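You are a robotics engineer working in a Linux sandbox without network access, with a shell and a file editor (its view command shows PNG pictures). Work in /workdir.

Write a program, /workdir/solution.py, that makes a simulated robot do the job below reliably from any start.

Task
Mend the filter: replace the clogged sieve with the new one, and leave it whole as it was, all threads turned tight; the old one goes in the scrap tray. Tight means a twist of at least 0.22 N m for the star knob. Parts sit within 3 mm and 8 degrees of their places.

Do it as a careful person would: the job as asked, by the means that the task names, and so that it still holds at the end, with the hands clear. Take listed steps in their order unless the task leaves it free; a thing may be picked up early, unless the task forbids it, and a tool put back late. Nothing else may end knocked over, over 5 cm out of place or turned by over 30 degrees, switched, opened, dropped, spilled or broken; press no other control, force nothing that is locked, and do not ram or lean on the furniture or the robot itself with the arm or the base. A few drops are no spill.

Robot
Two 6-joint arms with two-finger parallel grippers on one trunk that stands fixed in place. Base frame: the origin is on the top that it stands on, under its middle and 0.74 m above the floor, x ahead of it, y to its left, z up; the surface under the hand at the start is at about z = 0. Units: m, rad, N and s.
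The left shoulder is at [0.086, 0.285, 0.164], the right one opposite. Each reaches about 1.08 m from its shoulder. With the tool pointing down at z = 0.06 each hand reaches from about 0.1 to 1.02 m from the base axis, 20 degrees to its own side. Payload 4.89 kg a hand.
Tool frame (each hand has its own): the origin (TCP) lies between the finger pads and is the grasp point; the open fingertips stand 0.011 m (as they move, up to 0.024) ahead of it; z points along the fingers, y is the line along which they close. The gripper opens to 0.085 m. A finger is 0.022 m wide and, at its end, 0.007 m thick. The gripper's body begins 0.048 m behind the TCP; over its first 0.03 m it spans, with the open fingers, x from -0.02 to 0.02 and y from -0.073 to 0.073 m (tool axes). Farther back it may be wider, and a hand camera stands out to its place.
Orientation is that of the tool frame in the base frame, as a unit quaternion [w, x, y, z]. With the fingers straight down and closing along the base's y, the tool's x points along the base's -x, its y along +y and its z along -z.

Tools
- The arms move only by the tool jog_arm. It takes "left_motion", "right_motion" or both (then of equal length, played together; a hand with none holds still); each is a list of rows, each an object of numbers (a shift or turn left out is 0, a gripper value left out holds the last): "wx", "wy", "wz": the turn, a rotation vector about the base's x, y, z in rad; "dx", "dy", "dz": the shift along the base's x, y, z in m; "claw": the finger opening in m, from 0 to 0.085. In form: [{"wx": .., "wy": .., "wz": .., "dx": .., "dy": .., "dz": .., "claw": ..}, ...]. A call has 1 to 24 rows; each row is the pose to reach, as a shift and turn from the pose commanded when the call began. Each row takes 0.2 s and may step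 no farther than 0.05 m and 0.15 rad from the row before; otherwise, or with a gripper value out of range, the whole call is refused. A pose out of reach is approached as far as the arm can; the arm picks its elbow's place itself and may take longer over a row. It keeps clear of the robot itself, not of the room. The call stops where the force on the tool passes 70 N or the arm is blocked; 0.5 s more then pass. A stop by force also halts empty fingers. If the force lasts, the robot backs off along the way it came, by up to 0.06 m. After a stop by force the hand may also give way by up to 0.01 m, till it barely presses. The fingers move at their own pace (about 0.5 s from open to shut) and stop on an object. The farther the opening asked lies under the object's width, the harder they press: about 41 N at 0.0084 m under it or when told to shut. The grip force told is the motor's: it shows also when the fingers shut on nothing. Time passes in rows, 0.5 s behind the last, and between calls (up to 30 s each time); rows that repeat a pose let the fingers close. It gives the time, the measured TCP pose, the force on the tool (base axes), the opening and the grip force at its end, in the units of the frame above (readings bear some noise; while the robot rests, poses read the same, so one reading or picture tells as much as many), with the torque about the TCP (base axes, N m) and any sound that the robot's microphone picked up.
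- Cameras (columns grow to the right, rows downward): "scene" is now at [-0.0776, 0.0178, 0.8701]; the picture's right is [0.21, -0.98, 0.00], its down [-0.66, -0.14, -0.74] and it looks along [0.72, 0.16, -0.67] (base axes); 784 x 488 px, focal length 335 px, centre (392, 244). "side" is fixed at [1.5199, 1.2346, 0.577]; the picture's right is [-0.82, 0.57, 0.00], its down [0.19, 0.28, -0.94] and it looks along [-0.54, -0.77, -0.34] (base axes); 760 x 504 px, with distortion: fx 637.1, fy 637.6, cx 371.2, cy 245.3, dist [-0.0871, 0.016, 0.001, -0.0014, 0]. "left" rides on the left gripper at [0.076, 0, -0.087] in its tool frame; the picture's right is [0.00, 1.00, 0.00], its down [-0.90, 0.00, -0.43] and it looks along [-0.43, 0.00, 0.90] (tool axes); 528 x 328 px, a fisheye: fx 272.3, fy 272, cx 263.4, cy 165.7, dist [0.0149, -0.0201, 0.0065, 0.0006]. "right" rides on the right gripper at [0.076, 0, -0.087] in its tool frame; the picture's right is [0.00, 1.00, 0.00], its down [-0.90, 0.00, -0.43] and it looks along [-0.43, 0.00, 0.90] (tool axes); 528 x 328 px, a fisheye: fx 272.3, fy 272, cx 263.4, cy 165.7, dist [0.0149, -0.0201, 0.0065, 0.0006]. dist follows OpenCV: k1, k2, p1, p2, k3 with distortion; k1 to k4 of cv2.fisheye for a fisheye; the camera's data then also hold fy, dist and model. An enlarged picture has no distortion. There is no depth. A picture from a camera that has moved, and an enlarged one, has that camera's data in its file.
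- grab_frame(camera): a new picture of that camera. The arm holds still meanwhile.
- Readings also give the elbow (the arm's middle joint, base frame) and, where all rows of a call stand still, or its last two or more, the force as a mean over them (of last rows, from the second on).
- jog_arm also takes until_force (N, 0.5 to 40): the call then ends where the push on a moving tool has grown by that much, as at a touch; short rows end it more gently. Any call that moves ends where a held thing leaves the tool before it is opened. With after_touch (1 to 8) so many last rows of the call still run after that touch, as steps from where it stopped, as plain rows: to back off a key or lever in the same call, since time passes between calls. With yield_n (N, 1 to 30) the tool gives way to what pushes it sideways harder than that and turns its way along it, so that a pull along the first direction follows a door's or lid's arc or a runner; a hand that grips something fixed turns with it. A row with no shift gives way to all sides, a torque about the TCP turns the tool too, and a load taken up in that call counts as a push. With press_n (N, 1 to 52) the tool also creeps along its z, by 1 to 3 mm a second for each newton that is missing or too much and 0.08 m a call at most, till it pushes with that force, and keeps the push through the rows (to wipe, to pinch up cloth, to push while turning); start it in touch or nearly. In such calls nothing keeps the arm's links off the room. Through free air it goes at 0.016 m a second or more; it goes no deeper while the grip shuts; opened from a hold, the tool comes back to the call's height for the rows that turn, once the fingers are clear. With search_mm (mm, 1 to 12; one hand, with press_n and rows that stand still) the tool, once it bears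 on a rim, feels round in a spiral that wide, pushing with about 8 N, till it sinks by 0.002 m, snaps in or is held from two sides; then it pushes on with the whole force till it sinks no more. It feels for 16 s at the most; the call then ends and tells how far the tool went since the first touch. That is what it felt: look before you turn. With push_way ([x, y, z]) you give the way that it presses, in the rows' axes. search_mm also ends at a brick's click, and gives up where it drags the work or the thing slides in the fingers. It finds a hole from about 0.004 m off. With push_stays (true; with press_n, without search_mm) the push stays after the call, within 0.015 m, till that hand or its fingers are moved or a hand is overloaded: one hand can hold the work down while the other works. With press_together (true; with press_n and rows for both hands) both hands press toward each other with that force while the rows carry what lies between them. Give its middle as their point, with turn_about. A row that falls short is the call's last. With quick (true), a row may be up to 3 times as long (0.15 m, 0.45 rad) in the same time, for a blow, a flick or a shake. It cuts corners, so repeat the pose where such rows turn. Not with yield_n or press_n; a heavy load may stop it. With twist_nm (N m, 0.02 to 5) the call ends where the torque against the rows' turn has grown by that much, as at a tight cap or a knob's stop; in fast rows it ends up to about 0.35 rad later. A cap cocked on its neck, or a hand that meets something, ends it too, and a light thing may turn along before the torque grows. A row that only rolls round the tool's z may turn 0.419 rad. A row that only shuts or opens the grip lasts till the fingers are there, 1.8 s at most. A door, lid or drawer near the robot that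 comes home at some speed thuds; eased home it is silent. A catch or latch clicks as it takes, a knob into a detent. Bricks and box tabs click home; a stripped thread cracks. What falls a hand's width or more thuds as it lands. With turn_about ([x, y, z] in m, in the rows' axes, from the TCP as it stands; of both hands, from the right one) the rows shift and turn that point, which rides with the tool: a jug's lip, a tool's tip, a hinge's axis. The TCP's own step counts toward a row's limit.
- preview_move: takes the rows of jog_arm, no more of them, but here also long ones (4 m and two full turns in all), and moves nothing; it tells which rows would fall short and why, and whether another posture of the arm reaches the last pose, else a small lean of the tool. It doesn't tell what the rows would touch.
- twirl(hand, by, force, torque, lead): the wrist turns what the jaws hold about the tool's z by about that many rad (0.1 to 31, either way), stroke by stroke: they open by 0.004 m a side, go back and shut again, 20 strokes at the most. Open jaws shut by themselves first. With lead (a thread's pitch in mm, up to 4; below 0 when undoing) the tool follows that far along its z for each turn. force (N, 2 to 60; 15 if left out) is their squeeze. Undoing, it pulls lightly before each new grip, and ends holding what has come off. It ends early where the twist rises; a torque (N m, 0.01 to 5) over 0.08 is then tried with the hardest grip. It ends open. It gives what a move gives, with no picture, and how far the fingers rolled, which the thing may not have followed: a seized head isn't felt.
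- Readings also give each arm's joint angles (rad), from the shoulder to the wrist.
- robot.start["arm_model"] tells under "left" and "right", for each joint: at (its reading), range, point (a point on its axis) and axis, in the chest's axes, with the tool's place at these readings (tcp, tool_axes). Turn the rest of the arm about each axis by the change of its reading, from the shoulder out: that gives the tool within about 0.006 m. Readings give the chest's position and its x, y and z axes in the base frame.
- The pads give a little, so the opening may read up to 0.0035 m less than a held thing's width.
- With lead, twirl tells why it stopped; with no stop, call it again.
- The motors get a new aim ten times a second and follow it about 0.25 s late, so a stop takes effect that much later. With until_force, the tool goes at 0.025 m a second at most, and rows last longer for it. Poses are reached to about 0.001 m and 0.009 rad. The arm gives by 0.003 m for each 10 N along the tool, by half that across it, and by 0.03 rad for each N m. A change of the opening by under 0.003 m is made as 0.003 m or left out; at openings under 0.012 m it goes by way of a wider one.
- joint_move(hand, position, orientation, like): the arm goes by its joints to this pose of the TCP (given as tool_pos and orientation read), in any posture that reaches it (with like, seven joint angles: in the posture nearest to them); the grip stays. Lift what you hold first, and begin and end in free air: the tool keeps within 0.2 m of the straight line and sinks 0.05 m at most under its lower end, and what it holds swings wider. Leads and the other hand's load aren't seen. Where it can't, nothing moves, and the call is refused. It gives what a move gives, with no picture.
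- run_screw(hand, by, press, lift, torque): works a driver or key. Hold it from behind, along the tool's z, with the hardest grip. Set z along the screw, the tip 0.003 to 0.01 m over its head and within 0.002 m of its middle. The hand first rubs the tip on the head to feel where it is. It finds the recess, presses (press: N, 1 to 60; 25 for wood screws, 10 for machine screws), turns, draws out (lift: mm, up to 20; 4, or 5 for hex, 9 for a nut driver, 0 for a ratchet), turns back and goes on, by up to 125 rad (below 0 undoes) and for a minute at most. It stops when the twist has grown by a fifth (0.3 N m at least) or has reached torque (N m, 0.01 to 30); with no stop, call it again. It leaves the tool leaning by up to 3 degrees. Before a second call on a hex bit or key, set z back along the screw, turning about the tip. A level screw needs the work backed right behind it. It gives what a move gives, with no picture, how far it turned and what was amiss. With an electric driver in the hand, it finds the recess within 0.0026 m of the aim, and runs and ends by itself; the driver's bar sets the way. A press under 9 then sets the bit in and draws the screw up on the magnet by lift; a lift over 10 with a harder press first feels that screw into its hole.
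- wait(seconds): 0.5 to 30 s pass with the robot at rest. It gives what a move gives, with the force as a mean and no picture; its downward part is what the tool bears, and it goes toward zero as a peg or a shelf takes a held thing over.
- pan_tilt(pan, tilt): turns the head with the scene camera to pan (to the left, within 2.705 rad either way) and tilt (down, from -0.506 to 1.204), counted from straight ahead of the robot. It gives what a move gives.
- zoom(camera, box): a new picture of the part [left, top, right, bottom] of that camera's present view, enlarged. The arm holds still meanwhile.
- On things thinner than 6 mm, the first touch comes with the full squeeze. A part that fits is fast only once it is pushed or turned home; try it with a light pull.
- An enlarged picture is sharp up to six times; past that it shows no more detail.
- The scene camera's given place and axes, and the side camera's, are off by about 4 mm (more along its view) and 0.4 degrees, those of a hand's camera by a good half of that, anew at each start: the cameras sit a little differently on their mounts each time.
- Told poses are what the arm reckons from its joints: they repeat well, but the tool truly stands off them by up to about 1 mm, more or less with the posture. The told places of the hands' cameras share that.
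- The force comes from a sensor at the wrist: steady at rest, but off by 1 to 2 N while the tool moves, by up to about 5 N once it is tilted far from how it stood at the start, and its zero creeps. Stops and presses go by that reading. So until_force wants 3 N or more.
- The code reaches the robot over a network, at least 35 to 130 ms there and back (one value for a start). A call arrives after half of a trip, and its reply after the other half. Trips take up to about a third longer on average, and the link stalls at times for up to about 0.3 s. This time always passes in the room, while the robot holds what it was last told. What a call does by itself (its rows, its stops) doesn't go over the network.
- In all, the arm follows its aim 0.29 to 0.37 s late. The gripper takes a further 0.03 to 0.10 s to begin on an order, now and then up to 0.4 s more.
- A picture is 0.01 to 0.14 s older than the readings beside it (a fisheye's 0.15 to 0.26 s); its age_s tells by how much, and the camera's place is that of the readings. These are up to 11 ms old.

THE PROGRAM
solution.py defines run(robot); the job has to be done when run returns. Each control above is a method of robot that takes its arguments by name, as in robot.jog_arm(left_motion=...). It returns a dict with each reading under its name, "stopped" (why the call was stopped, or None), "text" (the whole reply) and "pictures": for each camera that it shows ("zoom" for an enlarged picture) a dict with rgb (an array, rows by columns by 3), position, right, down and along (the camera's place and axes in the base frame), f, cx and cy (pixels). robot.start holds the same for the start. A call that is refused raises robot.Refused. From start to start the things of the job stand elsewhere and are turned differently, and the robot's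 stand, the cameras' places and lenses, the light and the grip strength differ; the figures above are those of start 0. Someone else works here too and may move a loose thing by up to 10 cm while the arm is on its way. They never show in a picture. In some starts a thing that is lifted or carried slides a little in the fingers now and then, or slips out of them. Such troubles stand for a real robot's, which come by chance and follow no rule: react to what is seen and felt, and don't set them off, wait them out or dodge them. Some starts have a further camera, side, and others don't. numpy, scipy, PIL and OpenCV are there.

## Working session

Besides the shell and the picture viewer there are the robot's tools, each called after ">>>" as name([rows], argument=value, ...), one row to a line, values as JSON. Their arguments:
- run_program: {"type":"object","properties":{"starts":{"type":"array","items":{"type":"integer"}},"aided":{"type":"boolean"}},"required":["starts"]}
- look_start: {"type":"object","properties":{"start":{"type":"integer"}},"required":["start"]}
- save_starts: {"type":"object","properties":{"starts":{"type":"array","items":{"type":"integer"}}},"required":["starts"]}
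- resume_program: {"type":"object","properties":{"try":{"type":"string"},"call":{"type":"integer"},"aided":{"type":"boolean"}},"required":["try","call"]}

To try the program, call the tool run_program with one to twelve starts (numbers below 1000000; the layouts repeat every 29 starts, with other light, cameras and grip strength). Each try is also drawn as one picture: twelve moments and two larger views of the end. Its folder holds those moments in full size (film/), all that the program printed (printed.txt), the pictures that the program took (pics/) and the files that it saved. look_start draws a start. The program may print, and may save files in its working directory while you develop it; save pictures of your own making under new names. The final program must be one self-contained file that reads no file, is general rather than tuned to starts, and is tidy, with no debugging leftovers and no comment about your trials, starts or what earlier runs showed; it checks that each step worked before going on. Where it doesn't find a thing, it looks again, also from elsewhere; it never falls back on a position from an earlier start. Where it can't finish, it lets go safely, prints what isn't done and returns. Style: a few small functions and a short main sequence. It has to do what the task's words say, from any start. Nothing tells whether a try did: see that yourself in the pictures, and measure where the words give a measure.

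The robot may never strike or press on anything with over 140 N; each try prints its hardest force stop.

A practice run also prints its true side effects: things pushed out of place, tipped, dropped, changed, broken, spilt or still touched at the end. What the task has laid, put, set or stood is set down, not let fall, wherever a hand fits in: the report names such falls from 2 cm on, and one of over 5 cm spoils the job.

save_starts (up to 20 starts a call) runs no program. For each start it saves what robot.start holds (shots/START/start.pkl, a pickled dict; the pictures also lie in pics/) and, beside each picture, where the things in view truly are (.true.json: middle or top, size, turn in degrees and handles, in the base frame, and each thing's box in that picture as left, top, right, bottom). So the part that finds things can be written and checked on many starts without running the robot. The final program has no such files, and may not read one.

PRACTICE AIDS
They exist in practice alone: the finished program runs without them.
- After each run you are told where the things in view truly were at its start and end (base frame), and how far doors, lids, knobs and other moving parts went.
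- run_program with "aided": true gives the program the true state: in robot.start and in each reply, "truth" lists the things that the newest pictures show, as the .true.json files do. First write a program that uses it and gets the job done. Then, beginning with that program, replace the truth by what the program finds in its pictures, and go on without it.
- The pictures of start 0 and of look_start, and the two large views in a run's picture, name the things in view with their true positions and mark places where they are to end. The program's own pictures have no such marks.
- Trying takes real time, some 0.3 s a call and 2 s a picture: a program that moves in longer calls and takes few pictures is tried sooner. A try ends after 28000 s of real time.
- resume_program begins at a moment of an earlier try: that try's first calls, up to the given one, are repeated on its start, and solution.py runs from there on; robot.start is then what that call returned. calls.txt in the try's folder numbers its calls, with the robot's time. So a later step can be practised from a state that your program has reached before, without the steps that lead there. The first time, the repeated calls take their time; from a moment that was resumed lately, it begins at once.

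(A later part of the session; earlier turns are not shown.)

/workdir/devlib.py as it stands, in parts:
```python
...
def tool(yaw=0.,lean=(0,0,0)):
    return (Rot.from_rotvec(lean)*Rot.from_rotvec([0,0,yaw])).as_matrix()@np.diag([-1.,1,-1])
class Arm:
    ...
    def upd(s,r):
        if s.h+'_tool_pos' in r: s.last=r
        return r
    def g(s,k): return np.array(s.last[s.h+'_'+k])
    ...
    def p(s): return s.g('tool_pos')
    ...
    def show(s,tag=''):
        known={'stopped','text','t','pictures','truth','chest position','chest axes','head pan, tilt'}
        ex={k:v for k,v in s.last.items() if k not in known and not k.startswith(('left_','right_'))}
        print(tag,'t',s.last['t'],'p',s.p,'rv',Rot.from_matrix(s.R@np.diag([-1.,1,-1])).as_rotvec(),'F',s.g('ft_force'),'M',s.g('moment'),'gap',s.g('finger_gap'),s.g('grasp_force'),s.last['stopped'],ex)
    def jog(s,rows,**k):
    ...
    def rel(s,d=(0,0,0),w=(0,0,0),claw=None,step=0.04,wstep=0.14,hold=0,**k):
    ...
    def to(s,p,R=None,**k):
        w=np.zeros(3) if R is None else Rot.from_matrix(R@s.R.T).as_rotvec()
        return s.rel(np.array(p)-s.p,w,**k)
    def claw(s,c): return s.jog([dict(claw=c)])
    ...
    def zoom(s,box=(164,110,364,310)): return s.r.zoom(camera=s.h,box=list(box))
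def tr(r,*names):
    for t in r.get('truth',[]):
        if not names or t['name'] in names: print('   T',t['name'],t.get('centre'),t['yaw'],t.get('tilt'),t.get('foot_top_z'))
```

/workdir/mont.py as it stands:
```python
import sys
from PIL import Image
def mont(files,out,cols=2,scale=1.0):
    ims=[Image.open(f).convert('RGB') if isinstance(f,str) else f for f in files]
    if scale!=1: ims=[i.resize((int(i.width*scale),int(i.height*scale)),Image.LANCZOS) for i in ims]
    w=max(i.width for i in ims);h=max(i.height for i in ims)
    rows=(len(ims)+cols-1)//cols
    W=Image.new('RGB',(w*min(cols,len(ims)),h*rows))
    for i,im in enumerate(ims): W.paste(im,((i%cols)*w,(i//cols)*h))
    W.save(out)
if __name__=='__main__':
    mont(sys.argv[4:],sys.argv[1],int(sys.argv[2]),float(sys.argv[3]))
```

>>> run_program(starts=[2], aided=true)

```text
start 2: the program ran to its end; ended at 62 s after 23 calls; force stops 0; side effects: none; picture: runs/004_start2/film.png
truly, at the start (base frame, m): new sieve middle [0.906, 0.037, 0.026], turned -34.0 degrees; coarse strainer middle [0.86, 0.21, 0.075], turned 90.0 degrees; splash baffle middle [0.86, 0.21, 0.093], turned 90.0 degrees; filter lid middle [0.86, 0.21, 0.099], turned 90.0 degrees; star knob middle [0.86, 0.21, 0.131], turned 90.0 degrees; scrap tray top [0.962, 0.396, 0.004], turned 115.0 degrees; leaflet middle [0.513, 0.154, 0.133], turned 92.0 degrees; mask box middle [0.48, -0.29, 0.04], turned 94.0 degrees
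truly, at the end (base frame, m): new sieve middle [0.906, 0.037, 0.026], turned -34.0 degrees; coarse strainer middle [0.86, 0.21, 0.075], turned 90.0 degrees; splash baffle middle [0.86, 0.21, 0.093], turned 90.0 degrees; filter lid middle [0.86, 0.21, 0.099], turned 90.0 degrees; star knob middle [0.86, 0.21, 0.132], turned -151.0 degrees; clogged sieve middle [0.86, 0.21, 0.04], turned 90.0 degrees; scrap tray top [0.962, 0.396, 0.004], turned 115.0 degrees; suction filter middle [0.86, 0.21, 0.067], turned 90.0 degrees; scrap tray middle [0.962, 0.396, 0.014], turned 115.0 degrees; leaflet middle [0.513, 0.154, 0.133], turned 92.0 degrees; mask box middle [0.48, -0.29, 0.04], turned 94.0 degrees
0.0412 32.0 None {"left joints allow a turn about the tool's z of": [3.142, -2.793]}
turn t 17.4 p [0.8605 0.2111 0.1525] rv [0.002  0.     0.1522] F [-1.6  5.5  2.4] M [-0.11  0.01 -0.06] gap 0.0412 32.1 None {"left joints allow a turn about the tool's z of": [3.316, -2.793]}
turn t 18.8 p [0.8605 0.2111 0.1525] rv [0.002  0.     0.1822] F [-1.7  5.3  2.7] M [-0.11  0.01 -0.06] gap 0.0412 32.1 None {"left joints allow a turn about the tool's z of": [3.316, -2.793]}
turn t 20.1 p [0.8605 0.2111 0.1525] rv [0.002  0.     0.2145] F [-1.6  4.7  2.6] M [-0.01  0.05 -0.07] gap 0.0412 32.0 None {"left joints allow a turn about the tool's z of": [3.316, -2.618]}
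turn t 21.5 p [0.8605 0.2111 0.1525] rv [0.002  0.     0.2385] F [-1.1  4.7  2.8] M [ 0.15  0.06 -0.07] gap 0.0412 31.2 None {"left joints allow a turn about the tool's z of": [3.316, -2.618]}
   T star knob [0.86, 0.21, 0.131] 104.0 0 [0.12, 0.141]
turn t 23.9 p [0.8603 0.2113 0.1526] rv [ 0.0042 -0.0021  1.0428] F [-2.1  4.7  2.8] M [ 0.02 -0.02 -0.05] gap 0.0412 31.8 None {"left joints allow a turn about the tool's z of": [4.189, -1.92]}
   T star knob [0.86, 0.21, 0.131] 150.0 0 [0.12, 0.141]
turn t 26.8 p [0.86   0.2112 0.1528] rv [ 0.0072 -0.0048  2.0899] F [1.  4.1 2.2] M [-0.09  0.3  -0.04] gap 0.0412 31.3 None {"left joints allow a turn about the tool's z of": [5.236, -0.873]}
   T star knob [0.86, 0.21, 0.131] -151.0 0 [0.12, 0.141]
twirl t 61.5 p [0.86   0.2113 0.155 ] rv [0.0217 0.0145 2.0853] F [-0.4  0.  -0.3] M [ 0.02 -0.06 -0.02] gap 0.0612 0.1 None {'fingers rolled': -6.283, 'strokes': 3}
t: 61.5
left_tool_pos: [0.86, 0.2113, 0.155]
left_orientation: [0.006, 0.864, -0.504, -0.009]
left_ft_force: [-0.4, 0.0, -0.3]
left_mean force: [-0.56, -0.13, -0.3]
left_moment: [0.02, -0.06, -0.02]
left_finger_gap: 0.0612
left_grasp_force: 0.1
left_joint angles: [0.091, 0.89, 0.0, 0.764, 1.634, 1.566, 2.176]
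left_elbow: [0.3879, 0.3831, 0.432]
right_tool_pos: [0.4623, -0.1087, 0.3772]
right_orientation: [0.001, -0.001, 1.0, 0.0]
right_ft_force: [-0.1, 0.1, 0.1]
right_mean force: [-0.01, 0.08, 0.05]
right_moment: [0.0, -0.01, 0.0]
right_finger_gap: 0.0851
right_grasp_force: 0.1
right_joint angles: [0.391, 0.0, 0.0, 1.494, 1.494, 1.571, 0.391]
right_elbow: [0.057, -0.414, 0.5891]
chest position: [0.0001, 0.0001, 0.1639]
chest axes: [[1.0, 0.0, 0.0], [0.0, 1.0, 0.0], [0.0, 0.0, 1.0]]
head pan, tilt: [0.182, 0.684]
fingers rolled: -6.283
strokes: 3
   T star knob [0.86, 0.21, 0.132] -151.0 0 [0.122, 0.143]
```

```bash
cd /workdir; d=$(ls -d runs/*/ | tail -1); echo $d; cat $d/printed.txt | cut -c1-330
```

```text
runs/004_start2/
 t 2.1 p [0.7401 0.2998 0.3302] rv [0.    0.002 0.002] F [-0.4  0.3 -0.5] M [-0.04 -0.02  0.  ] gap 0.0851 0.1 None {"left joints allow a turn about the tool's z of": [2.967, -2.967]}
 t 3.9 p [0.8598 0.21   0.1993] rv [0.    0.004 0.002] F [0.1 0.  0.2] M [-0.01  0.01 -0.02] gap 0.0552 0.1 None {"left joints allow a turn about the tool's z of": [3.142, -2.967]}
 t 4.9 p [0.8595 0.21   0.2006] rv [ 0.002 -0.006  0.002] F [ 0.  -0.2  0.3] M [ 0.02  0.02 -0.04] gap 0.0552 0.0 None {"left joints allow a turn about the tool's z of": [3.142, -2.967]}
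 t 7.6 p [0.86   0.2102 0.1521] rv [ 0.     0.002 -0.008] F [ 0.   0.  -0.1] M [0.01 0.02 0.02] gap 0.0552 0.2 None {"left joints allow a turn about the tool's z of": [3.142, -2.967]}
 t 8.5 p [0.86   0.2102 0.1522] rv [0.    0.002 0.002] F [-0.1 -0.5 -0.1] M [0.08 0.   0.01] gap 0.0552 0.0 None {"left joints allow a turn about the tool's z of": [3.142, -2.967]}
   T star knob [0.86, 0.21, 0.131] 90.0 0 [0.12, 0.141]
grip t 10.5 p [0.8605 0.2111 0.1527] rv [0.    0.002 0.004] F [-2.2  3.5  2.9] M [-0.32 -0.02  0.04] gap 0.0412 31.8 None {"left joints allow a turn about the tool's z of": [3.142, -2.967]}
   T star knob [0.86, 0.21, 0.131] 90.0 0 [0.12, 0.141]
turn t 11.9 p [0.8605 0.2111 0.1526] rv [0.002 0.002 0.028] F [-1.3  4.9  3. ] M [-0.27  0.09  0.01] gap 0.0412 31.4 None {"left joints allow a turn about the tool's z of": [3.142, -2.793]}
turn t 13.3 p [0.8605 0.2111 0.1526] rv [0.    0.002 0.064] F [-1.9  4.   3.1] M [ 0.58  0.   -0.07] gap 0.0412 32.4 None {"left joints allow a turn about the tool's z of": [3.142, -2.793]}
turn t 14.7 p [0.8605 0.2111 0.1525] rv [0.    0.002 0.09 ] F [-1.8  2.3  2.9] M [ 0.46  0.   -0.05] gap 0.0412 31.7 None {"left joints allow a turn about the tool's z of": [3.142, -2.793]}
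turn t 16.0 p [0.8605 0.2111 0.1525] rv [0.     0.     0.1221] F [-1.5  2.1  2.2] M [ 0.38  0.04 -0.06] gap 0.0412 32.0 None {"left joints allow a turn about the tool's z of": [3.142, -2.793]}
turn t 17.4 p [0.8605 0.2111 0.1525] rv [0.002  0.     0.1522] F [-1.6  5.5  2.4] M [-0.11  0.01 -0.06] gap 0.0412 32.1 None {"left joints allow a turn about the tool's z of": [3.316, -2.793]}
turn t 18.8 p [0.8605 0.2111 0.1525] rv [0.002  0.     0.1822] F [-1.7  5.3  2.7] M [-0.11  0.01 -0.06] gap 0.0412 32.1 None {"left joints allow a turn about the tool's z of": [3.316, -2.793]}
turn t 20.1 p [0.8605 0.2111 0.1525] rv [0.002  0.     0.2145] F [-1.6  4.7  2.6] M [-0.01  0.05 -0.07] gap 0.0412 32.0 None {"left joints allow a turn about the tool's z of": [3.316, -2.618]}
turn t 21.5 p [0.8605 0.2111 0.1525] rv [0.002  0.     0.2385] F [-1.1  4.7  2.8] M [ 0.15  0.06 -0.07] gap 0.0412 31.2 None {"left joints allow a turn about the tool's z of": [3.316, -2.618]}
   T star knob [0.86, 0.21, 0.131] 104.0 0 [0.12, 0.141]
turn t 23.9 p [0.8603 0.2113 0.1526] rv [ 0.0042 -0.0021  1.0428] F [-2.1  4.7  2.8] M [ 0.02 -0.02 -0.05] gap 0.0412 31.8 None {"left joints allow a turn about the tool's z of": [4.189, -1.92]}
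   T star knob [0.86, 0.21, 0.131] 150.0 0 [0.12, 0.141]
turn t 26.8 p [0.86   0.2112 0.1528] rv [ 0.0072 -0.0048  2.0899] F [1.  4.1 2.2] M [-0.09  0.3  -0.04] gap 0.0412 31.3 None {"left joints allow a turn about the tool's z of": [5.236, -0.873]}
   T star knob [0.86, 0.21, 0.131] -151.0 0 [0.12, 0.141]
twirl t 61.5 p [0.86   0.2113 0.155 ] rv [0.0217 0.0145 2.0853] F [-0.4  0.  -0.3] M [ 0.02 -0.06 -0.02] gap 0.0612 0.1 None {'fingers rolled': -6.283, 'strokes': 3}
t: 61.5
left_tool_pos: [0.86, 0.2113, 0.155]
left_orientation: [0.006, 0.864, -0.504, -0.009]
left_ft_force: [-0.4, 0.0, -0.3]
left_mean force: [-0.56, -0.13, -0.3]
left_moment: [0.02, -0.06, -0.02]
left_finger_gap: 0.0612
left_grasp_force: 0.1
left_joint angles: [0.091, 0.89, 0.0, 0.764, 1.634, 1.566, 2.176]
left_elbow: [0.3879, 0.3831, 0.432]
right_tool_pos: [0.4623, -0.1087, 0.3772]
right_orientation: [0.001, -0.001, 1.0, 0.0]
right_ft_force: [-0.1, 0.1, 0.1]
right_mean force: [-0.01, 0.08, 0.05]
right_moment: [0.0, -0.01, 0.0]
right_finger_gap: 0.0851
right_grasp_force: 0.1
right_joint angles: [0.391, 0.0, 0.0, 1.494, 1.494, 1.571, 0.391]
right_elbow: [0.057, -0.414, 0.5891]
chest position: [0.0001, 0.0001, 0.1639]
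chest axes: [[1.0, 0.0, 0.0], [0.0, 1.0, 0.0], [0.0, 0.0, 1.0]]
head pan, tilt: [0.182, 0.684]
fingers rolled: -6.283
strokes: 3
   T star knob [0.86, 0.21, 0.132] -151.0 0 [0.122, 0.143]
```

```bash
cd /workdir; sed -i 's/known={/known={"left joints allow a turn about the tool\x27s z of","right joints allow a turn about the tool\x27s z of",/' devlib.py; cat > e1.py <<'E'
def run(robot):
    a=Arm(robot,'left')
    a.to([0.86,0.2108,0.154],tool(np.radians(119-90)),claw=0.055);a.show()
    a.claw(0.0);a.show('grip')
    for i in range(8):
        r=a.upd(robot.twirl(hand='left',by=-12.56,force=15,lead=-1.25));a.show('twirl')
        tr(a.zoom(),'star knob')
        if a.g('finger_gap')<0.042: break
    print(r['text'])
E
cat devlib.py e1.py > solution.py
```

```text
(no output)
```

>>> resume_program(try="runs/004_start2", call=23, aided=true)

```text
start 2: the program ran to its end; ended at 228 s after 8 calls; force stops 0; side effects: wj filter knob is still touched; picture: runs/005_start2/film.png
truly, at the start (base frame, m): new sieve middle [0.906, 0.037, 0.026], turned -34.0 degrees; coarse strainer middle [0.86, 0.21, 0.075], turned 90.0 degrees; splash baffle middle [0.86, 0.21, 0.093], turned 90.0 degrees; filter lid middle [0.86, 0.21, 0.099], turned 90.0 degrees; star knob middle [0.86, 0.21, 0.131], turned 90.0 degrees; scrap tray top [0.962, 0.396, 0.004], turned 115.0 degrees; leaflet middle [0.513, 0.154, 0.133], turned 92.0 degrees; mask box middle [0.48, -0.29, 0.04], turned 94.0 degrees
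truly, at the end (base frame, m): new sieve middle [0.906, 0.037, 0.026], turned -34.0 degrees; coarse strainer middle [0.859, 0.21, 0.075], turned 90.0 degrees; splash baffle middle [0.859, 0.21, 0.093], turned 90.0 degrees; filter lid middle [0.859, 0.21, 0.099], turned 90.0 degrees; star knob middle [0.859, 0.21, 0.143], turned 149.0 degrees; clogged sieve middle [0.859, 0.21, 0.04], turned 90.0 degrees; scrap tray top [0.962, 0.396, 0.004], turned 115.0 degrees; suction filter middle [0.859, 0.21, 0.067], turned 90.0 degrees; scrap tray middle [0.962, 0.396, 0.014], turned 115.0 degrees; leaflet middle [0.513, 0.154, 0.133], turned 92.0 degrees; mask box middle [0.48, -0.29, 0.04], turned 94.0 degrees
 t 64.7 p [0.86   0.211  0.1536] rv [0.     0.     0.5055] F [ 0.  -0.2 -0.3] M [ 0.05  0.   -0.02] gap 0.0552 0.1 None {}
grip t 66.6 p [0.8597 0.2111 0.1539] rv [0.     0.     0.5035] F [-0.1 -0.2 -0.5] M [ 0.07  0.01 -0.01] gap 0.0357 31.7 None {}
twirl t 133.9 p [0.8591 0.2112 0.1571] rv [ 0.     -0.0081  0.4953] F [ 0.  -0.2 -0.1] M [ 0.02  0.   -0.02] gap 0.0541 0.1 None {'fingers rolled': -12.566, 'strokes': 6}
   T star knob [0.859, 0.21, 0.135] -152.0 0 [0.124, 0.145]
twirl t 204.5 p [0.8588 0.2112 0.1603] rv [ 0.002  -0.004   0.5055] F [-0.2 -0.8 -0.5] M [ 0.11 -0.04 -0.01] gap 0.0541 0.0 None {'fingers rolled': -12.566, 'strokes': 6}
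   T star knob [0.859, 0.21, 0.137] -151.0 0 [0.127, 0.148]
twirl t 227.5 p [0.8589 0.2115 0.1661] rv [0.0162 0.0027 2.6012] F [ 0.  -0.3 -0.7] M [ 0.03  0.01 -0.02] gap 0.0357 32.1 it has come off its thread and is still held {'fingers rolled': -5.236, 'strokes': 3}
   T star knob [0.859, 0.21, 0.143] 149.0 0 [0.132, 0.154]
t: 227.5
left_tool_pos: [0.8589, 0.2115, 0.1661]
left_orientation: [0.001, 0.964, -0.267, -0.006]
left_ft_force: [0.0, -0.3, -0.7]
left_moment: [0.03, 0.01, -0.02]
left_finger_gap: 0.0357
left_grasp_force: 32.1
left_joint angles: [0.093, 0.874, 0.0, 0.764, 1.628, 1.571, 2.693]
left_elbow: [0.3838, 0.383, 0.437]
right_tool_pos: [0.4623, -0.1087, 0.3772]
right_orientation: [0.001, -0.001, 1.0, 0.0]
right_ft_force: [-0.1, -0.2, -0.2]
right_moment: [0.02, -0.02, -0.01]
right_finger_gap: 0.0851
right_grasp_force: 0.0
right_joint angles: [0.391, 0.0, 0.0, 1.494, 1.496, 1.571, 0.391]
right_elbow: [0.057, -0.414, 0.5891]
chest position: [0.0001, 0.0001, 0.1639]
chest axes: [[1.0, 0.0, 0.0], [0.0, 1.0, 0.0], [0.0, 0.0, 1.0]]
head pan, tilt: [0.182, 0.684]
fingers rolled: -5.236
strokes: 3
stopped: it has come off its thread and is still held
```

```bash
cd /workdir; d=$(ls -d runs/*/ | tail -1); echo $d; cat $d/printed.txt | cut -c1-330 | grep -v '^right_\|^left_\|^chest'
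```

```text
runs/005_start2/
 t 64.7 p [0.86   0.211  0.1536] rv [0.     0.     0.5055] F [ 0.  -0.2 -0.3] M [ 0.05  0.   -0.02] gap 0.0552 0.1 None {}
grip t 66.6 p [0.8597 0.2111 0.1539] rv [0.     0.     0.5035] F [-0.1 -0.2 -0.5] M [ 0.07  0.01 -0.01] gap 0.0357 31.7 None {}
twirl t 133.9 p [0.8591 0.2112 0.1571] rv [ 0.     -0.0081  0.4953] F [ 0.  -0.2 -0.1] M [ 0.02  0.   -0.02] gap 0.0541 0.1 None {'fingers rolled': -12.566, 'strokes': 6}
   T star knob [0.859, 0.21, 0.135] -152.0 0 [0.124, 0.145]
twirl t 204.5 p [0.8588 0.2112 0.1603] rv [ 0.002  -0.004   0.5055] F [-0.2 -0.8 -0.5] M [ 0.11 -0.04 -0.01] gap 0.0541 0.0 None {'fingers rolled': -12.566, 'strokes': 6}
   T star knob [0.859, 0.21, 0.137] -151.0 0 [0.127, 0.148]
twirl t 227.5 p [0.8589 0.2115 0.1661] rv [0.0162 0.0027 2.6012] F [ 0.  -0.3 -0.7] M [ 0.03  0.01 -0.02] gap 0.0357 32.1 it has come off its thread and is still held {'fingers rolled': -5.236, 'strokes': 3}
   T star knob [0.859, 0.21, 0.143] 149.0 0 [0.132, 0.154]
t: 227.5
head pan, tilt: [0.182, 0.684]
fingers rolled: -5.236
strokes: 3
stopped: it has come off its thread and is still held
```

```bash
cd /workdir; cat > e1.py <<'E'
def park(a,xy,z,name):
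    a.to([a.p[0],a.p[1],max(0.21,a.p[2])],step=0.02);a.show('lifted')
    tr(a.zoom(),name)
    a.to([*xy,0.21],tool(0));
    a.to([*xy,z+0.015]);a.show('above')
    a.to([*xy,z-0.005],until_force=3,step=0.002);a.show('touch')
    a.claw(float(a.g('finger_gap'))+0.015);a.rel((0,0,0.08));
    tr(a.zoom(),name)
    a.to([*xy,0.21])
def run(robot):
    a=Arm(robot,'left')
    S=[0.859,0.2112]
    park(a,[0.70,0.52],0.034,'star knob')
    for name,top,foot,xy in (('filter lid',0.120,0.078,[0.80,0.53]),('splash baffle',0.102,0.084,[0.72,0.42]),('coarse strainer',0.084,0.066,[0.78,0.05])):
        a.to([*S,0.21],tool(0),claw=0.045);a.zoom()
        a.to([*S,top+0.012],until_force=4,step=0.02);a.show('down')
        a.claw(0);a.show('grip');tr(a.zoom(),name)
        park(a,xy,top+0.012-foot,name)
    a.to([*S,0.21],tool(0),claw=0.03);a.zoom()
    a.to([*S,0.10],until_force=4,step=0.02);a.show('down');a.zoom()
    a.to([*S,0.06],until_force=3,step=0.002);a.show('down');tr(a.zoom(),'clogged sieve')
    robot.zoom(camera='side', box=[290,180,420,360])
E
cat devlib.py e1.py > solution.py
```

```text
(no output)
```

>>> resume_program(try="runs/005_start2", call=31, aided=true)

```text
start 2: the program ran to its end; ended at 316 s after 58 calls; force stops 0; side effects: wj filter is still touched; picture: runs/006_start2/film.png
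truly, at the start (base frame, m): new sieve middle [0.906, 0.037, 0.026], turned -34.0 degrees; coarse strainer middle [0.86, 0.21, 0.075], turned 90.0 degrees; splash baffle middle [0.86, 0.21, 0.093], turned 90.0 degrees; filter lid middle [0.86, 0.21, 0.099], turned 90.0 degrees; star knob middle [0.86, 0.21, 0.131], turned 90.0 degrees; scrap tray top [0.962, 0.396, 0.004], turned 115.0 degrees; leaflet middle [0.513, 0.154, 0.133], turned 92.0 degrees; mask box middle [0.48, -0.29, 0.04], turned 94.0 degrees
truly, at the end (base frame, m): new sieve middle [0.906, 0.037, 0.026], turned -34.0 degrees; coarse strainer middle [0.779, 0.049, 0.009], turned 90.0 degrees; splash baffle middle [0.719, 0.419, 0.009], turned 90.0 degrees; filter lid middle [0.8, 0.529, 0.021], turned 89.0 degrees; star knob middle [0.699, 0.519, 0.011], turned 0.0 degrees; clogged sieve middle [0.859, 0.21, 0.04], turned 90.0 degrees; scrap tray top [0.962, 0.396, 0.004], turned 115.0 degrees; suction filter middle [0.859, 0.21, 0.067], turned 90.0 degrees; scrap tray middle [0.962, 0.396, 0.014], turned 115.0 degrees; leaflet middle [0.513, 0.154, 0.133], turned 92.0 degrees; mask box middle [0.48, -0.29, 0.04], turned 94.0 degrees
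p 0.0179 31.9 None {}
   T splash baffle [0.859, 0.21, 0.189] 90.0 0 [0.18, 0.198]
above t 278.1 p [0.7205 0.4203 0.0452] rv [0.002 0.    0.002] F [-0.4 -0.3  0.1] M [ 0.05 -0.04  0.01] gap 0.0179 32.0 None {}
touch t 280.9 p [0.7203 0.4201 0.0302] rv [0.    0.    0.002] F [ 0.  -0.5  0.5] M [ 0.11  0.01 -0.01] gap 0.0179 32.1 stopped in row 11 (left hand): the force on the tool changed by as much as was asked; the commanded pose now lies on the row's line, as far along as the tool got {'stopped in row 11 (left hand)': "the force on the tool changed by as much as was asked; the commanded pose now lies on the row's line, as far along as the tool got"}
   T splash baffle [0.719, 0.419, 0.009] 90.0 0 [0.0, 0.018]
down t 292.4 p [0.8597 0.212  0.0959] rv [-0.006  0.     0.002] F [ 0.3 -0.2 -0.1] M [0.04 0.06 0.02] gap 0.0449 0.1 None {}
grip t 293.6 p [0.8597 0.212  0.0961] rv [-0.006  0.     0.002] F [-0.4 -0.5  0.3] M [ 0.08 -0.03  0.01] gap 0.0179 32.3 None {}
   T coarse strainer [0.859, 0.211, 0.075] 90.0 0 [0.066, 0.084]
lifted t 295.6 p [0.86   0.2116 0.2103] rv [-0.006  0.     0.002] F [ 0.  -0.6 -0.9] M [ 0.08  0.01 -0.02] gap 0.0179 31.8 None {}
   T coarse strainer [0.859, 0.211, 0.189] 90.0 0 [0.18, 0.198]
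above t 299.2 p [0.7803 0.0503 0.0453] rv [0.004 0.    0.002] F [ 0.  -0.5 -0.3] M [0.08 0.02 0.02] gap 0.0179 31.4 None {}
touch t 301.8 p [0.7802 0.05   0.0302] rv [0.004 0.002 0.002] F [ 0.1 -0.5 -0.1] M [0.06 0.01 0.  ] gap 0.0179 31.3 stopped in row 10 (left hand): the force on the tool changed by as much as was asked; the commanded pose now lies on the row's line, as far along as the tool got {'stopped in row 10 (left hand)': "the force on the tool changed by as much as was asked; the commanded pose now lies on the row's line, as far along as the tool got"}
   T coarse strainer [0.779, 0.049, 0.009] 90.0 0 [0.0, 0.018]
down t 312.6 p [0.8596 0.2112 0.1008] rv [ 0.002  0.002 -0.008] F [ 0.3 -0.1  0.1] M [0.02 0.04 0.  ] gap 0.0299 0.0 None {}
down t 315.4 p [0.8593 0.2109 0.0858] rv [ 0.     0.002 -0.008] F [ 0.  -0.7  0.4] M [0.09 0.01 0.  ] gap 0.0299 0.1 stopped in row 11 (left hand): the force on the tool changed by as much as was asked; the commanded pose now lies on the row's line, as far along as the tool got {'stopped in row 11 (left hand)': "the force on the tool changed by as much as was asked; the commanded pose now lies on the row's line, as far along as the tool got"}
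   T clogged sieve [0.859, 0.21, 0.04] 90.0 0 [0.014, 0.066]
```

```bash
cd /workdir; d=$(ls -d runs/*/ | tail -1); echo $d; cat $d/printed.txt | cut -c1-330 | grep -v '^right_\|^left_\|^chest'; ls $d/pics | grep png | tr '\n' ' '
```

```text
runs/006_start2/
lifted t 228.9 p [0.8587 0.2114 0.21  ] rv [0.0162 0.0027 2.6012] F [-0.3 -0.9 -0.7] M [ 0.14 -0.05 -0.03] gap 0.0357 31.8 None {}
   T star knob [0.859, 0.21, 0.187] 149.0 0 [0.176, 0.197]
above t 235.4 p [0.7    0.5204 0.0497] rv [0.006 0.    0.002] F [-0.2 -0.2  0.3] M [ 0.02 -0.03  0.01] gap 0.0357 31.8 None {}
touch t 238.1 p [0.6999 0.5204 0.034 ] rv [0.006 0.    0.002] F [ 0.  -0.5  0.3] M [ 0.07 -0.01  0.03] gap 0.0357 31.4 stopped in row 11 (left hand): the force on the tool changed by as much as was asked; the commanded pose now lies on the row's line, as far along as the tool got {'stopped in row 11 (left hand)': "the force on t
   T star knob [0.699, 0.519, 0.011] 0.0 0 [0.0, 0.021]
down t 248.4 p [0.859  0.2118 0.1315] rv [0.002 0.004 0.002] F [ 0.2 -0.7  0.2] M [0.11 0.01 0.  ] gap 0.0453 0.2 None {}
grip t 249.6 p [0.859  0.2118 0.1318] rv [0.002 0.002 0.002] F [-1.  -1.   0.7] M [ 0.11 -0.11  0.02] gap 0.0299 31.8 None {}
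   T filter lid [0.859, 0.211, 0.099] 90.0 0 [0.078, 0.12]
lifted t 251.2 p [0.8591 0.2119 0.2099] rv [0.002 0.002 0.002] F [-0.2 -1.  -1.2] M [ 0.14 -0.03 -0.02] gap 0.0299 31.6 None {}
   T filter lid [0.859, 0.211, 0.177] 90.0 0 [0.156, 0.198]
above t 257.3 p [0.7996 0.5307 0.0692] rv [-0.002  0.    -0.008] F [-0.1 -0.4 -0.6] M [ 0.07 -0.01  0.02] gap 0.0299 31.8 None {}
touch t 260.1 p [0.8001 0.53   0.0538] rv [ 0.     0.    -0.008] F [ 0.1 -0.3  0.1] M [ 0.06 -0.01 -0.01] gap 0.0299 31.9 stopped in row 11 (left hand): the force on the tool changed by as much as was asked; the commanded pose now lies on the row's line, as far along as the tool got {'stopped in row 11 (left hand)': "the force o
   T filter lid [0.8, 0.529, 0.021] 89.0 0 [0.0, 0.042]
down t 270.9 p [0.8598 0.2113 0.1141] rv [0.002 0.002 0.002] F [ 0.1 -0.5  0.1] M [0.07 0.03 0.01] gap 0.0449 0.0 None {}
grip t 272.2 p [0.8598 0.2113 0.1143] rv [0.002 0.002 0.002] F [ 0.1 -0.8  0.3] M [0.12 0.03 0.  ] gap 0.0179 31.4 None {}
   T splash baffle [0.859, 0.21, 0.093] 90.0 0 [0.084, 0.102]
lifted t 274.1 p [0.8599 0.2113 0.2097] rv [0.002 0.002 0.002] F [-0.3 -0.5 -0.9] M [ 0.08 -0.03 -0.02] gap 0.0179 31.9 None {}
   T splash baffle [0.859, 0.21, 0.189] 90.0 0 [0.18, 0.198]
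above t 278.1 p [0.7205 0.4203 0.0452] rv [0.002 0.    0.002] F [-0.4 -0.3  0.1] M [ 0.05 -0.04  0.01] gap 0.0179 32.0 None {}
touch t 280.9 p [0.7203 0.4201 0.0302] rv [0.    0.    0.002] F [ 0.  -0.5  0.5] M [ 0.11  0.01 -0.01] gap 0.0179 32.1 stopped in row 11 (left hand): the force on the tool changed by as much as was asked; the commanded pose now lies on the row's line, as far along as the tool got {'stopped in row 11 (left hand)': "the force on t
   T splash baffle [0.719, 0.419, 0.009] 90.0 0 [0.0, 0.018]
down t 292.4 p [0.8597 0.212  0.0959] rv [-0.006  0.     0.002] F [ 0.3 -0.2 -0.1] M [0.04 0.06 0.02] gap 0.0449 0.1 None {}
grip t 293.6 p [0.8597 0.212  0.0961] rv [-0.006  0.     0.002] F [-0.4 -0.5  0.3] M [ 0.08 -0.03  0.01] gap 0.0179 32.3 None {}
   T coarse strainer [0.859, 0.211, 0.075] 90.0 0 [0.066, 0.084]
lifted t 295.6 p [0.86   0.2116 0.2103] rv [-0.006  0.     0.002] F [ 0.  -0.6 -0.9] M [ 0.08  0.01 -0.02] gap 0.0179 31.8 None {}
   T coarse strainer [0.859, 0.211, 0.189] 90.0 0 [0.18, 0.198]
above t 299.2 p [0.7803 0.0503 0.0453] rv [0.004 0.    0.002] F [ 0.  -0.5 -0.3] M [0.08 0.02 0.02] gap 0.0179 31.4 None {}
touch t 301.8 p [0.7802 0.05   0.0302] rv [0.004 0.002 0.002] F [ 0.1 -0.5 -0.1] M [0.06 0.01 0.  ] gap 0.0179 31.3 stopped in row 10 (left hand): the force on the tool changed by as much as was asked; the commanded pose now lies on the row's line, as far along as the tool got {'stopped in row 10 (left hand)': "the force on the 
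   T coarse strainer [0.779, 0.049, 0.009] 90.0 0 [0.0, 0.018]
down t 312.6 p [0.8596 0.2112 0.1008] rv [ 0.002  0.002 -0.008] F [ 0.3 -0.1  0.1] M [0.02 0.04 0.  ] gap 0.0299 0.0 None {}
down t 315.4 p [0.8593 0.2109 0.0858] rv [ 0.     0.002 -0.008] F [ 0.  -0.7  0.4] M [0.09 0.01 0.  ] gap 0.0299 0.1 stopped in row 11 (left hand): the force on the tool changed by as much as was asked; the commanded pose now lies on the row's line, as far along as the tool got {'stopped in row 11 (left hand)': "the force on the
   T clogged sieve [0.859, 0.21, 0.04] 90.0 0 [0.014, 0.066]
043_zoom.png 045_zoom.png 052_zoom.png 055_zoom.png 058_zoom.png 060_zoom.png 067_zoom.png 070_zoom.png 074_zoom.png 076_zoom.png 082_zoom.png 086_zoom.png 089_zoom.png 091_zoom.png 098_zoom.png 101_zoom.png 103_zoom.png 105_zoom.png 106_zoom.png 
```

```bash
cd /workdir; P=runs/006_start2/pics; python3 mont.py view/a.png 4 0.8 $P/{043,052,055,058,060,067,070,076,082,086,091,098,101,103,105,106}_zoom.png
```

```text
(no output)
```

View /workdir/view/a.png

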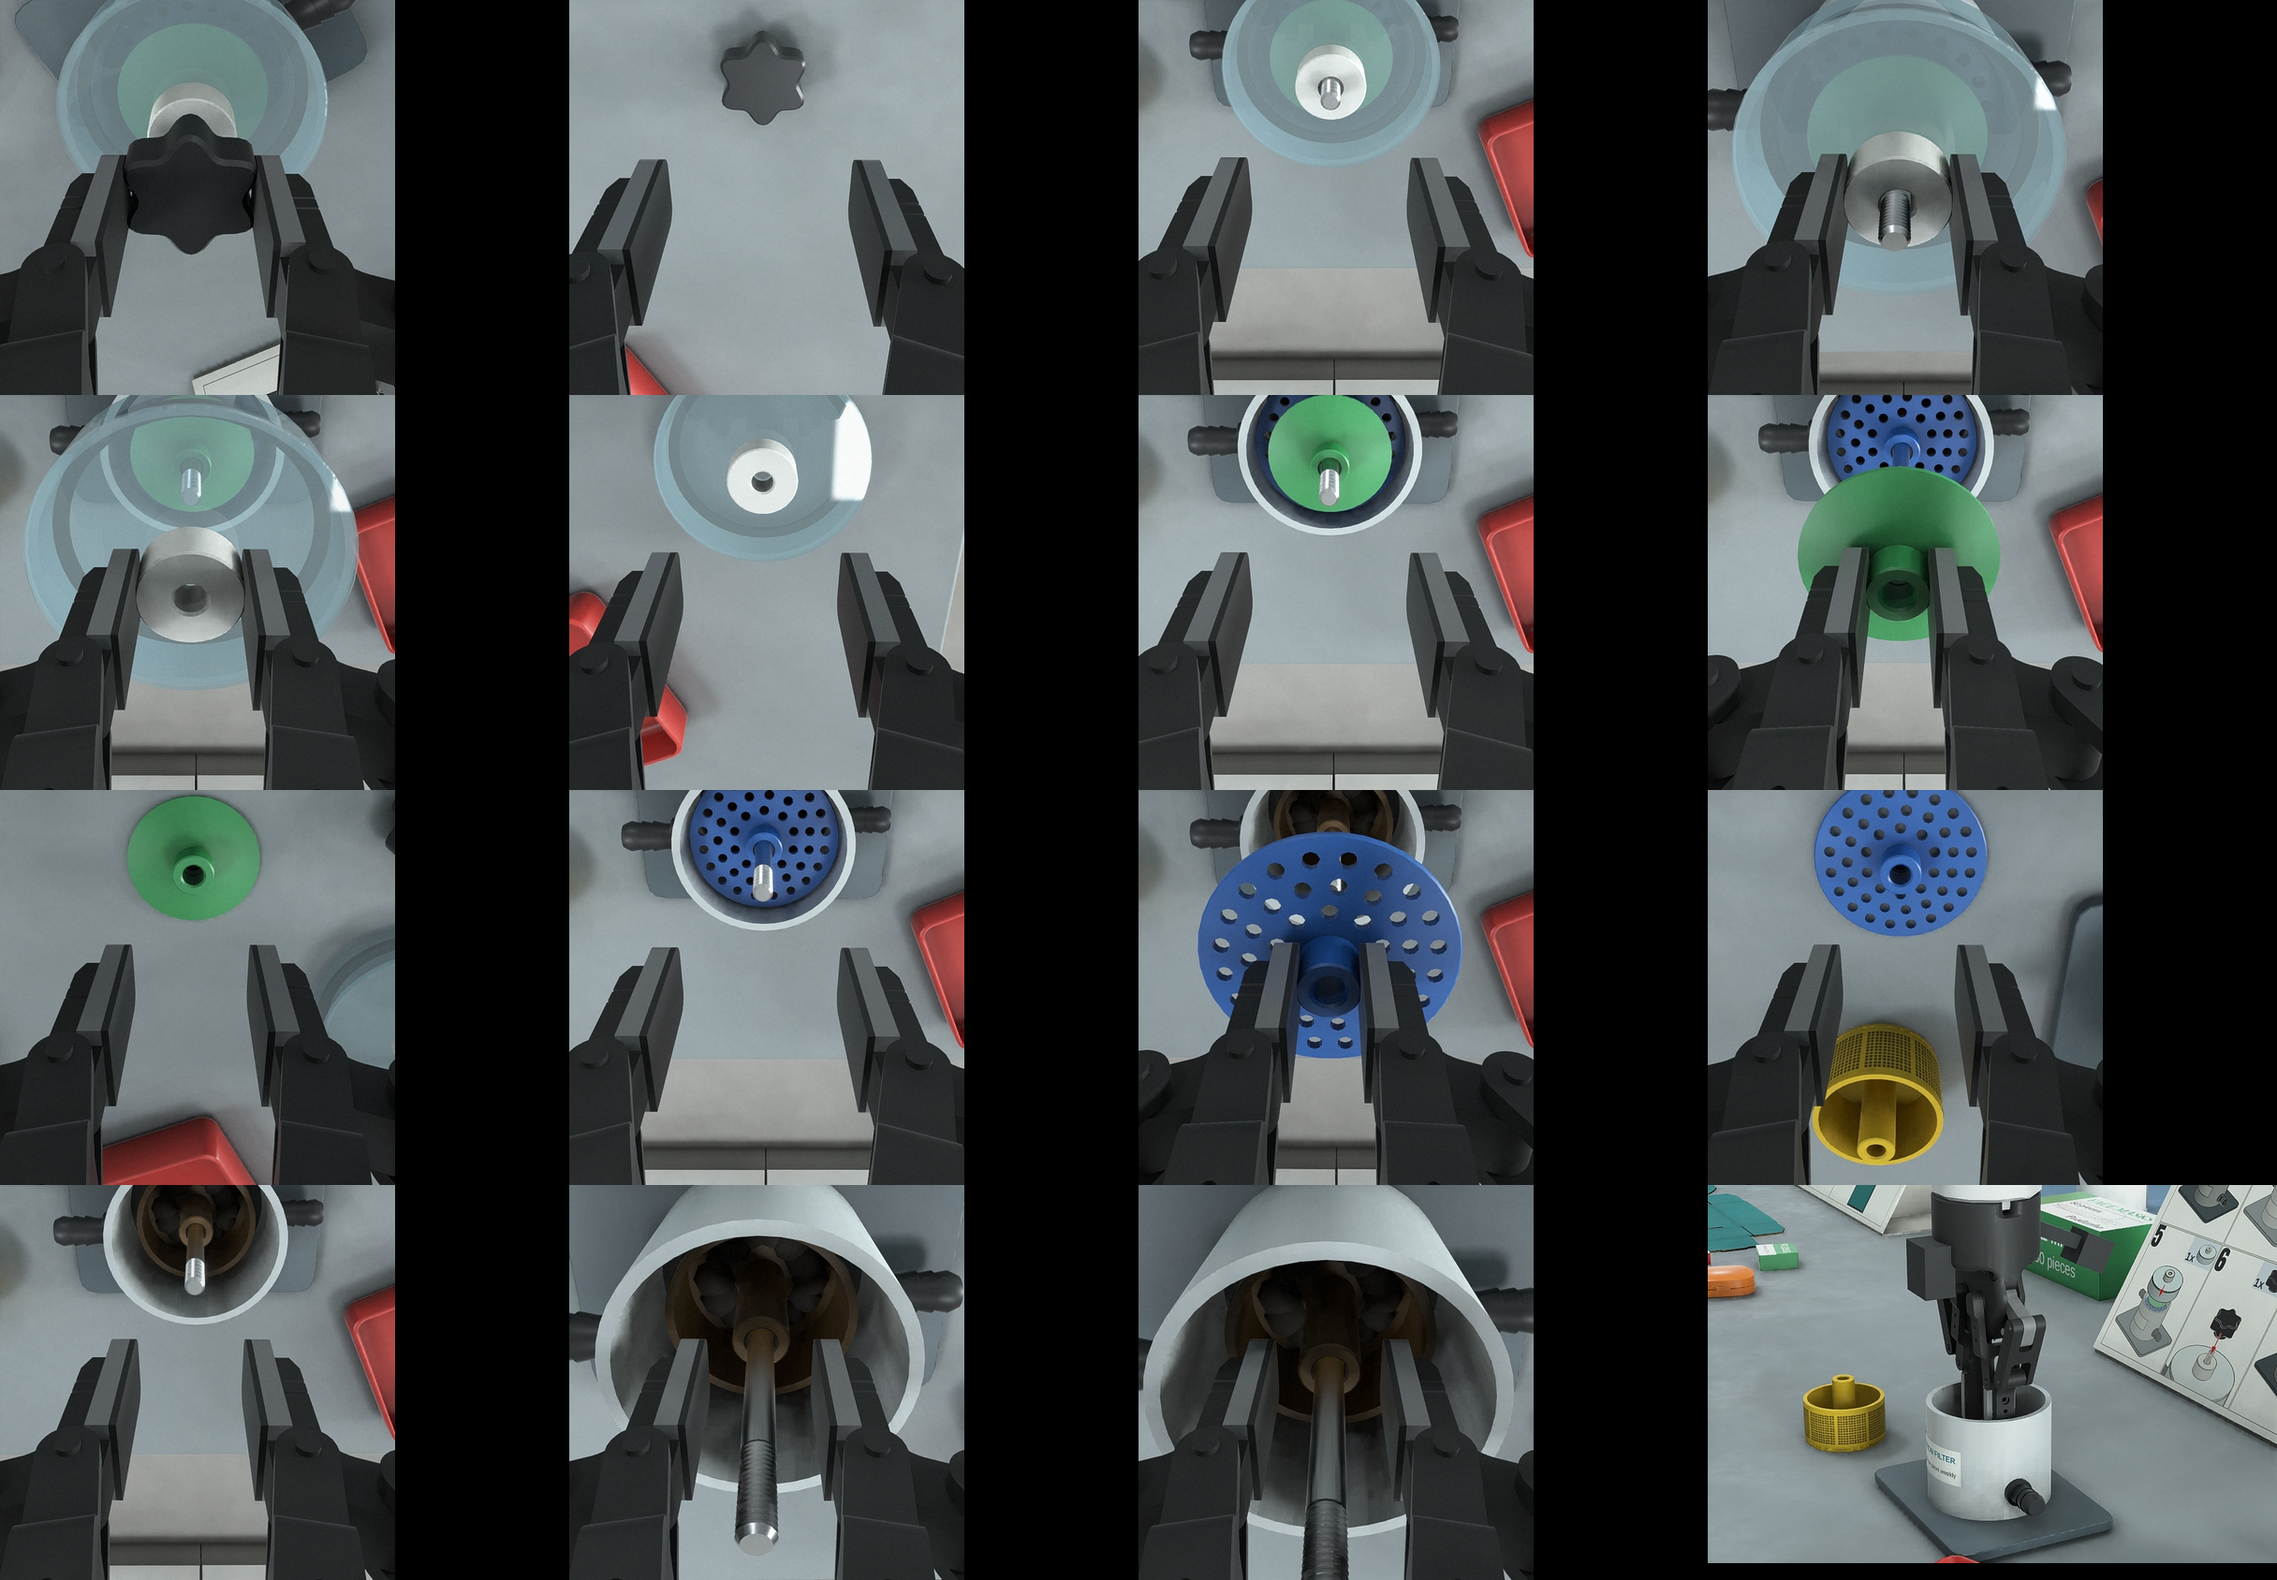

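```bash
cd /workdir; sed -i "s/not k.startswith(('left_','right_'))/not k.startswith(('left_','right_','stopped'))/; s/s.last\['stopped'\],ex)/str(s.last['stopped'])[:90],ex)/" devlib.py; cat > e1.py <<'E'
def run(robot):
    a=Arm(robot,'left')
    S=[0.859,0.2112]
    a.rel((0,0,0.0003));a.claw(0);a.show('grip')
    a.rel((0,0,0.01),step=0.002,hold=2);a.show('up');tr(a.zoom(),'clogged sieve')
    a.to([*S,0.18],step=0.02,hold=2);a.show('up');tr(a.zoom(),'clogged sieve')
    a.to([*S,0.235],step=0.02,hold=2);a.show('up');tr(a.zoom(),'clogged sieve')
    robot.zoom(camera='side', box=[260,120,460,320])
    a.to([0.94,0.39,0.21],step=0.02);a.show('tray')
    a.to([0.94,0.39,0.09],step=0.02);a.show('tray')
    a.to([0.94,0.39,0.07],step=0.002,until_force=3);a.show('tray')
    a.claw(0.035);a.rel((0,0,0.08));tr(a.zoom(),'clogged sieve')
    a.to([0.86,0.3,0.22])
    a.to([0.88,0.21,0.2]);a.zoom()
    a.to([0.86,0.21,0.17]);a.zoom((204,170,324,290))
    # strainer back as an insertion test
    a.to([0.78,0.05,0.2]);a.to([0.78,0.05,0.03]);a.claw(0);a.show('grip');a.to([0.78,0.05,0.2])
    a.to([*S,0.2]);
    for off in (0.004,0.003,0.002,0.0015,0.001):
        a.to([S[0]+off,S[1],0.168]);a.show('above %s'%off)
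        a.to([S[0]+off,S[1],0.15],step=0.002,until_force=3);a.show('  ins');tr(a.zoom(),'coarse strainer','suction filter')
E
cat devlib.py e1.py > solution.py; tail -1 runs/006_start2/calls.txt
```

```text
89 315.5 s zoom
```

>>> resume_program(try="runs/006_start2", call=89, aided=true)

```text
start 2: the program ran to its end; ended at 362 s after 40 calls; force stops 0; side effects: wj strainer is still touched; picture: runs/007_start2/film.png
truly, at the start (base frame, m): new sieve middle [0.906, 0.037, 0.026], turned -34.0 degrees; coarse strainer middle [0.86, 0.21, 0.075], turned 90.0 degrees; splash baffle middle [0.86, 0.21, 0.093], turned 90.0 degrees; filter lid middle [0.86, 0.21, 0.099], turned 90.0 degrees; star knob middle [0.86, 0.21, 0.131], turned 90.0 degrees; scrap tray top [0.962, 0.396, 0.004], turned 115.0 degrees; leaflet middle [0.513, 0.154, 0.133], turned 92.0 degrees; mask box middle [0.48, -0.29, 0.04], turned 94.0 degrees
truly, at the end (base frame, m): new sieve middle [0.906, 0.037, 0.026], turned -34.0 degrees; coarse strainer middle [0.858, 0.21, 0.13], turned 90.0 degrees; splash baffle middle [0.719, 0.42, 0.009], turned 90.0 degrees; filter lid middle [0.801, 0.529, 0.021], turned 90.0 degrees; star knob middle [0.7, 0.52, 0.011], turned 0.0 degrees; clogged sieve middle [0.936, 0.387, 0.041], turned 92.0 degrees; scrap tray top [0.957, 0.393, 0.004], turned 114.0 degrees; suction filter middle [0.859, 0.21, 0.067], turned 90.0 degrees; scrap tray middle [0.957, 0.393, 0.014], turned 114.0 degrees; leaflet middle [0.515, 0.157, 0.133], turned 92.0 degrees; mask box middle [0.48, -0.29, 0.04], turned 94.0 degrees
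79 31.4 stopped in row 6 (left hand): the force on the tool changed by as much as was asked; the c {'hardest press of base, trunk or arm so far': '81 N', 'stops so far': 1}
   T coarse strainer [0.862, 0.21, 0.143] 90.0 0 [0.134, 0.152]
   T suction filter [0.859, 0.21, 0.067] 90.0 0 [0.0, 0.134]
above 0.003 t 349.6 p [0.862  0.2116 0.1675] rv [-0.006 -0.018 -0.014] F [ 0.2 -0.3 -0.7] M [ 0.04  0.03 -0.01] gap 0.0179 31.9 None {'hardest press of base, trunk or arm so far': '81 N', 'stops so far': 1}
  ins t 351.2 p [0.8619 0.2113 0.1627] rv [-0.006 -0.018 -0.014] F [-0.2 -0.7  0.7] M [0.09 0.04 0.  ] gap 0.0179 32.0 stopped in row 6 (left hand): the force on the tool changed by as much as was asked; the c {'hardest press of base, trunk or arm so far': '81 N', 'stops so far': 1}
   T coarse strainer [0.861, 0.21, 0.142] 90.0 0 [0.133, 0.151]
   T suction filter [0.859, 0.21, 0.067] 90.0 0 [0.0, 0.134]
above 0.002 t 352.3 p [0.8609 0.2112 0.1679] rv [-0.006 -0.018 -0.014] F [ 0.1 -0.5 -0.7] M [0.08 0.02 0.  ] gap 0.0179 31.3 None {'hardest press of base, trunk or arm so far': '81 N', 'stops so far': 1}
  ins t 354.8 p [0.861  0.211  0.1502] rv [-0.006 -0.018 -0.014] F [ 0.  -0.3  0.1] M [0.06 0.07 0.01] gap 0.0179 31.3 None {'hardest press of base, trunk or arm so far': '81 N', 'stops so far': 1}
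   T coarse strainer [0.86, 0.21, 0.13] 90.0 0 [0.12, 0.139]
   T suction filter [0.859, 0.21, 0.067] 90.0 0 [0.0, 0.134]
above 0.0015 t 355.9 p [0.8609 0.211  0.168 ] rv [-0.006 -0.018 -0.014] F [ 0.3 -0.1 -0.8] M [ 0.    0.05 -0.01] gap 0.0179 32.0 None {'hardest press of base, trunk or arm so far': '81 N', 'stops so far': 1}
  ins t 358.6 p [0.8603 0.2109 0.1497] rv [-0.006 -0.018 -0.014] F [ 0.2 -0.9  0. ] M [0.12 0.05 0.02] gap 0.0179 31.9 None {'hardest press of base, trunk or arm so far': '81 N', 'stops so far': 1}
   T coarse strainer [0.859, 0.21, 0.129] 90.0 0 [0.12, 0.138]
   T suction filter [0.859, 0.21, 0.067] 90.0 0 [0.0, 0.134]
above 0.001 t 359.7 p [0.8603 0.2118 0.1679] rv [-0.006 -0.018 -0.012] F [-0.1 -0.6 -0.8] M [ 0.08 -0.02  0.  ] gap 0.0179 32.3 None {'hardest press of base, trunk or arm so far': '81 N', 'stops so far': 1}
  ins t 362.2 p [0.8599 0.2115 0.1507] rv [-0.006 -0.018 -0.014] F [-0.2 -0.5  0.2] M [ 0.07 -0.02  0.02] gap 0.0179 31.7 None {'hardest press of base, trunk or arm so far': '81 N', 'stops so far': 1}
   T coarse strainer [0.858, 0.21, 0.13] 90.0 0 [0.121, 0.139]
   T suction filter [0.859, 0.21, 0.067] 90.0 0 [0.0, 0.134]
```

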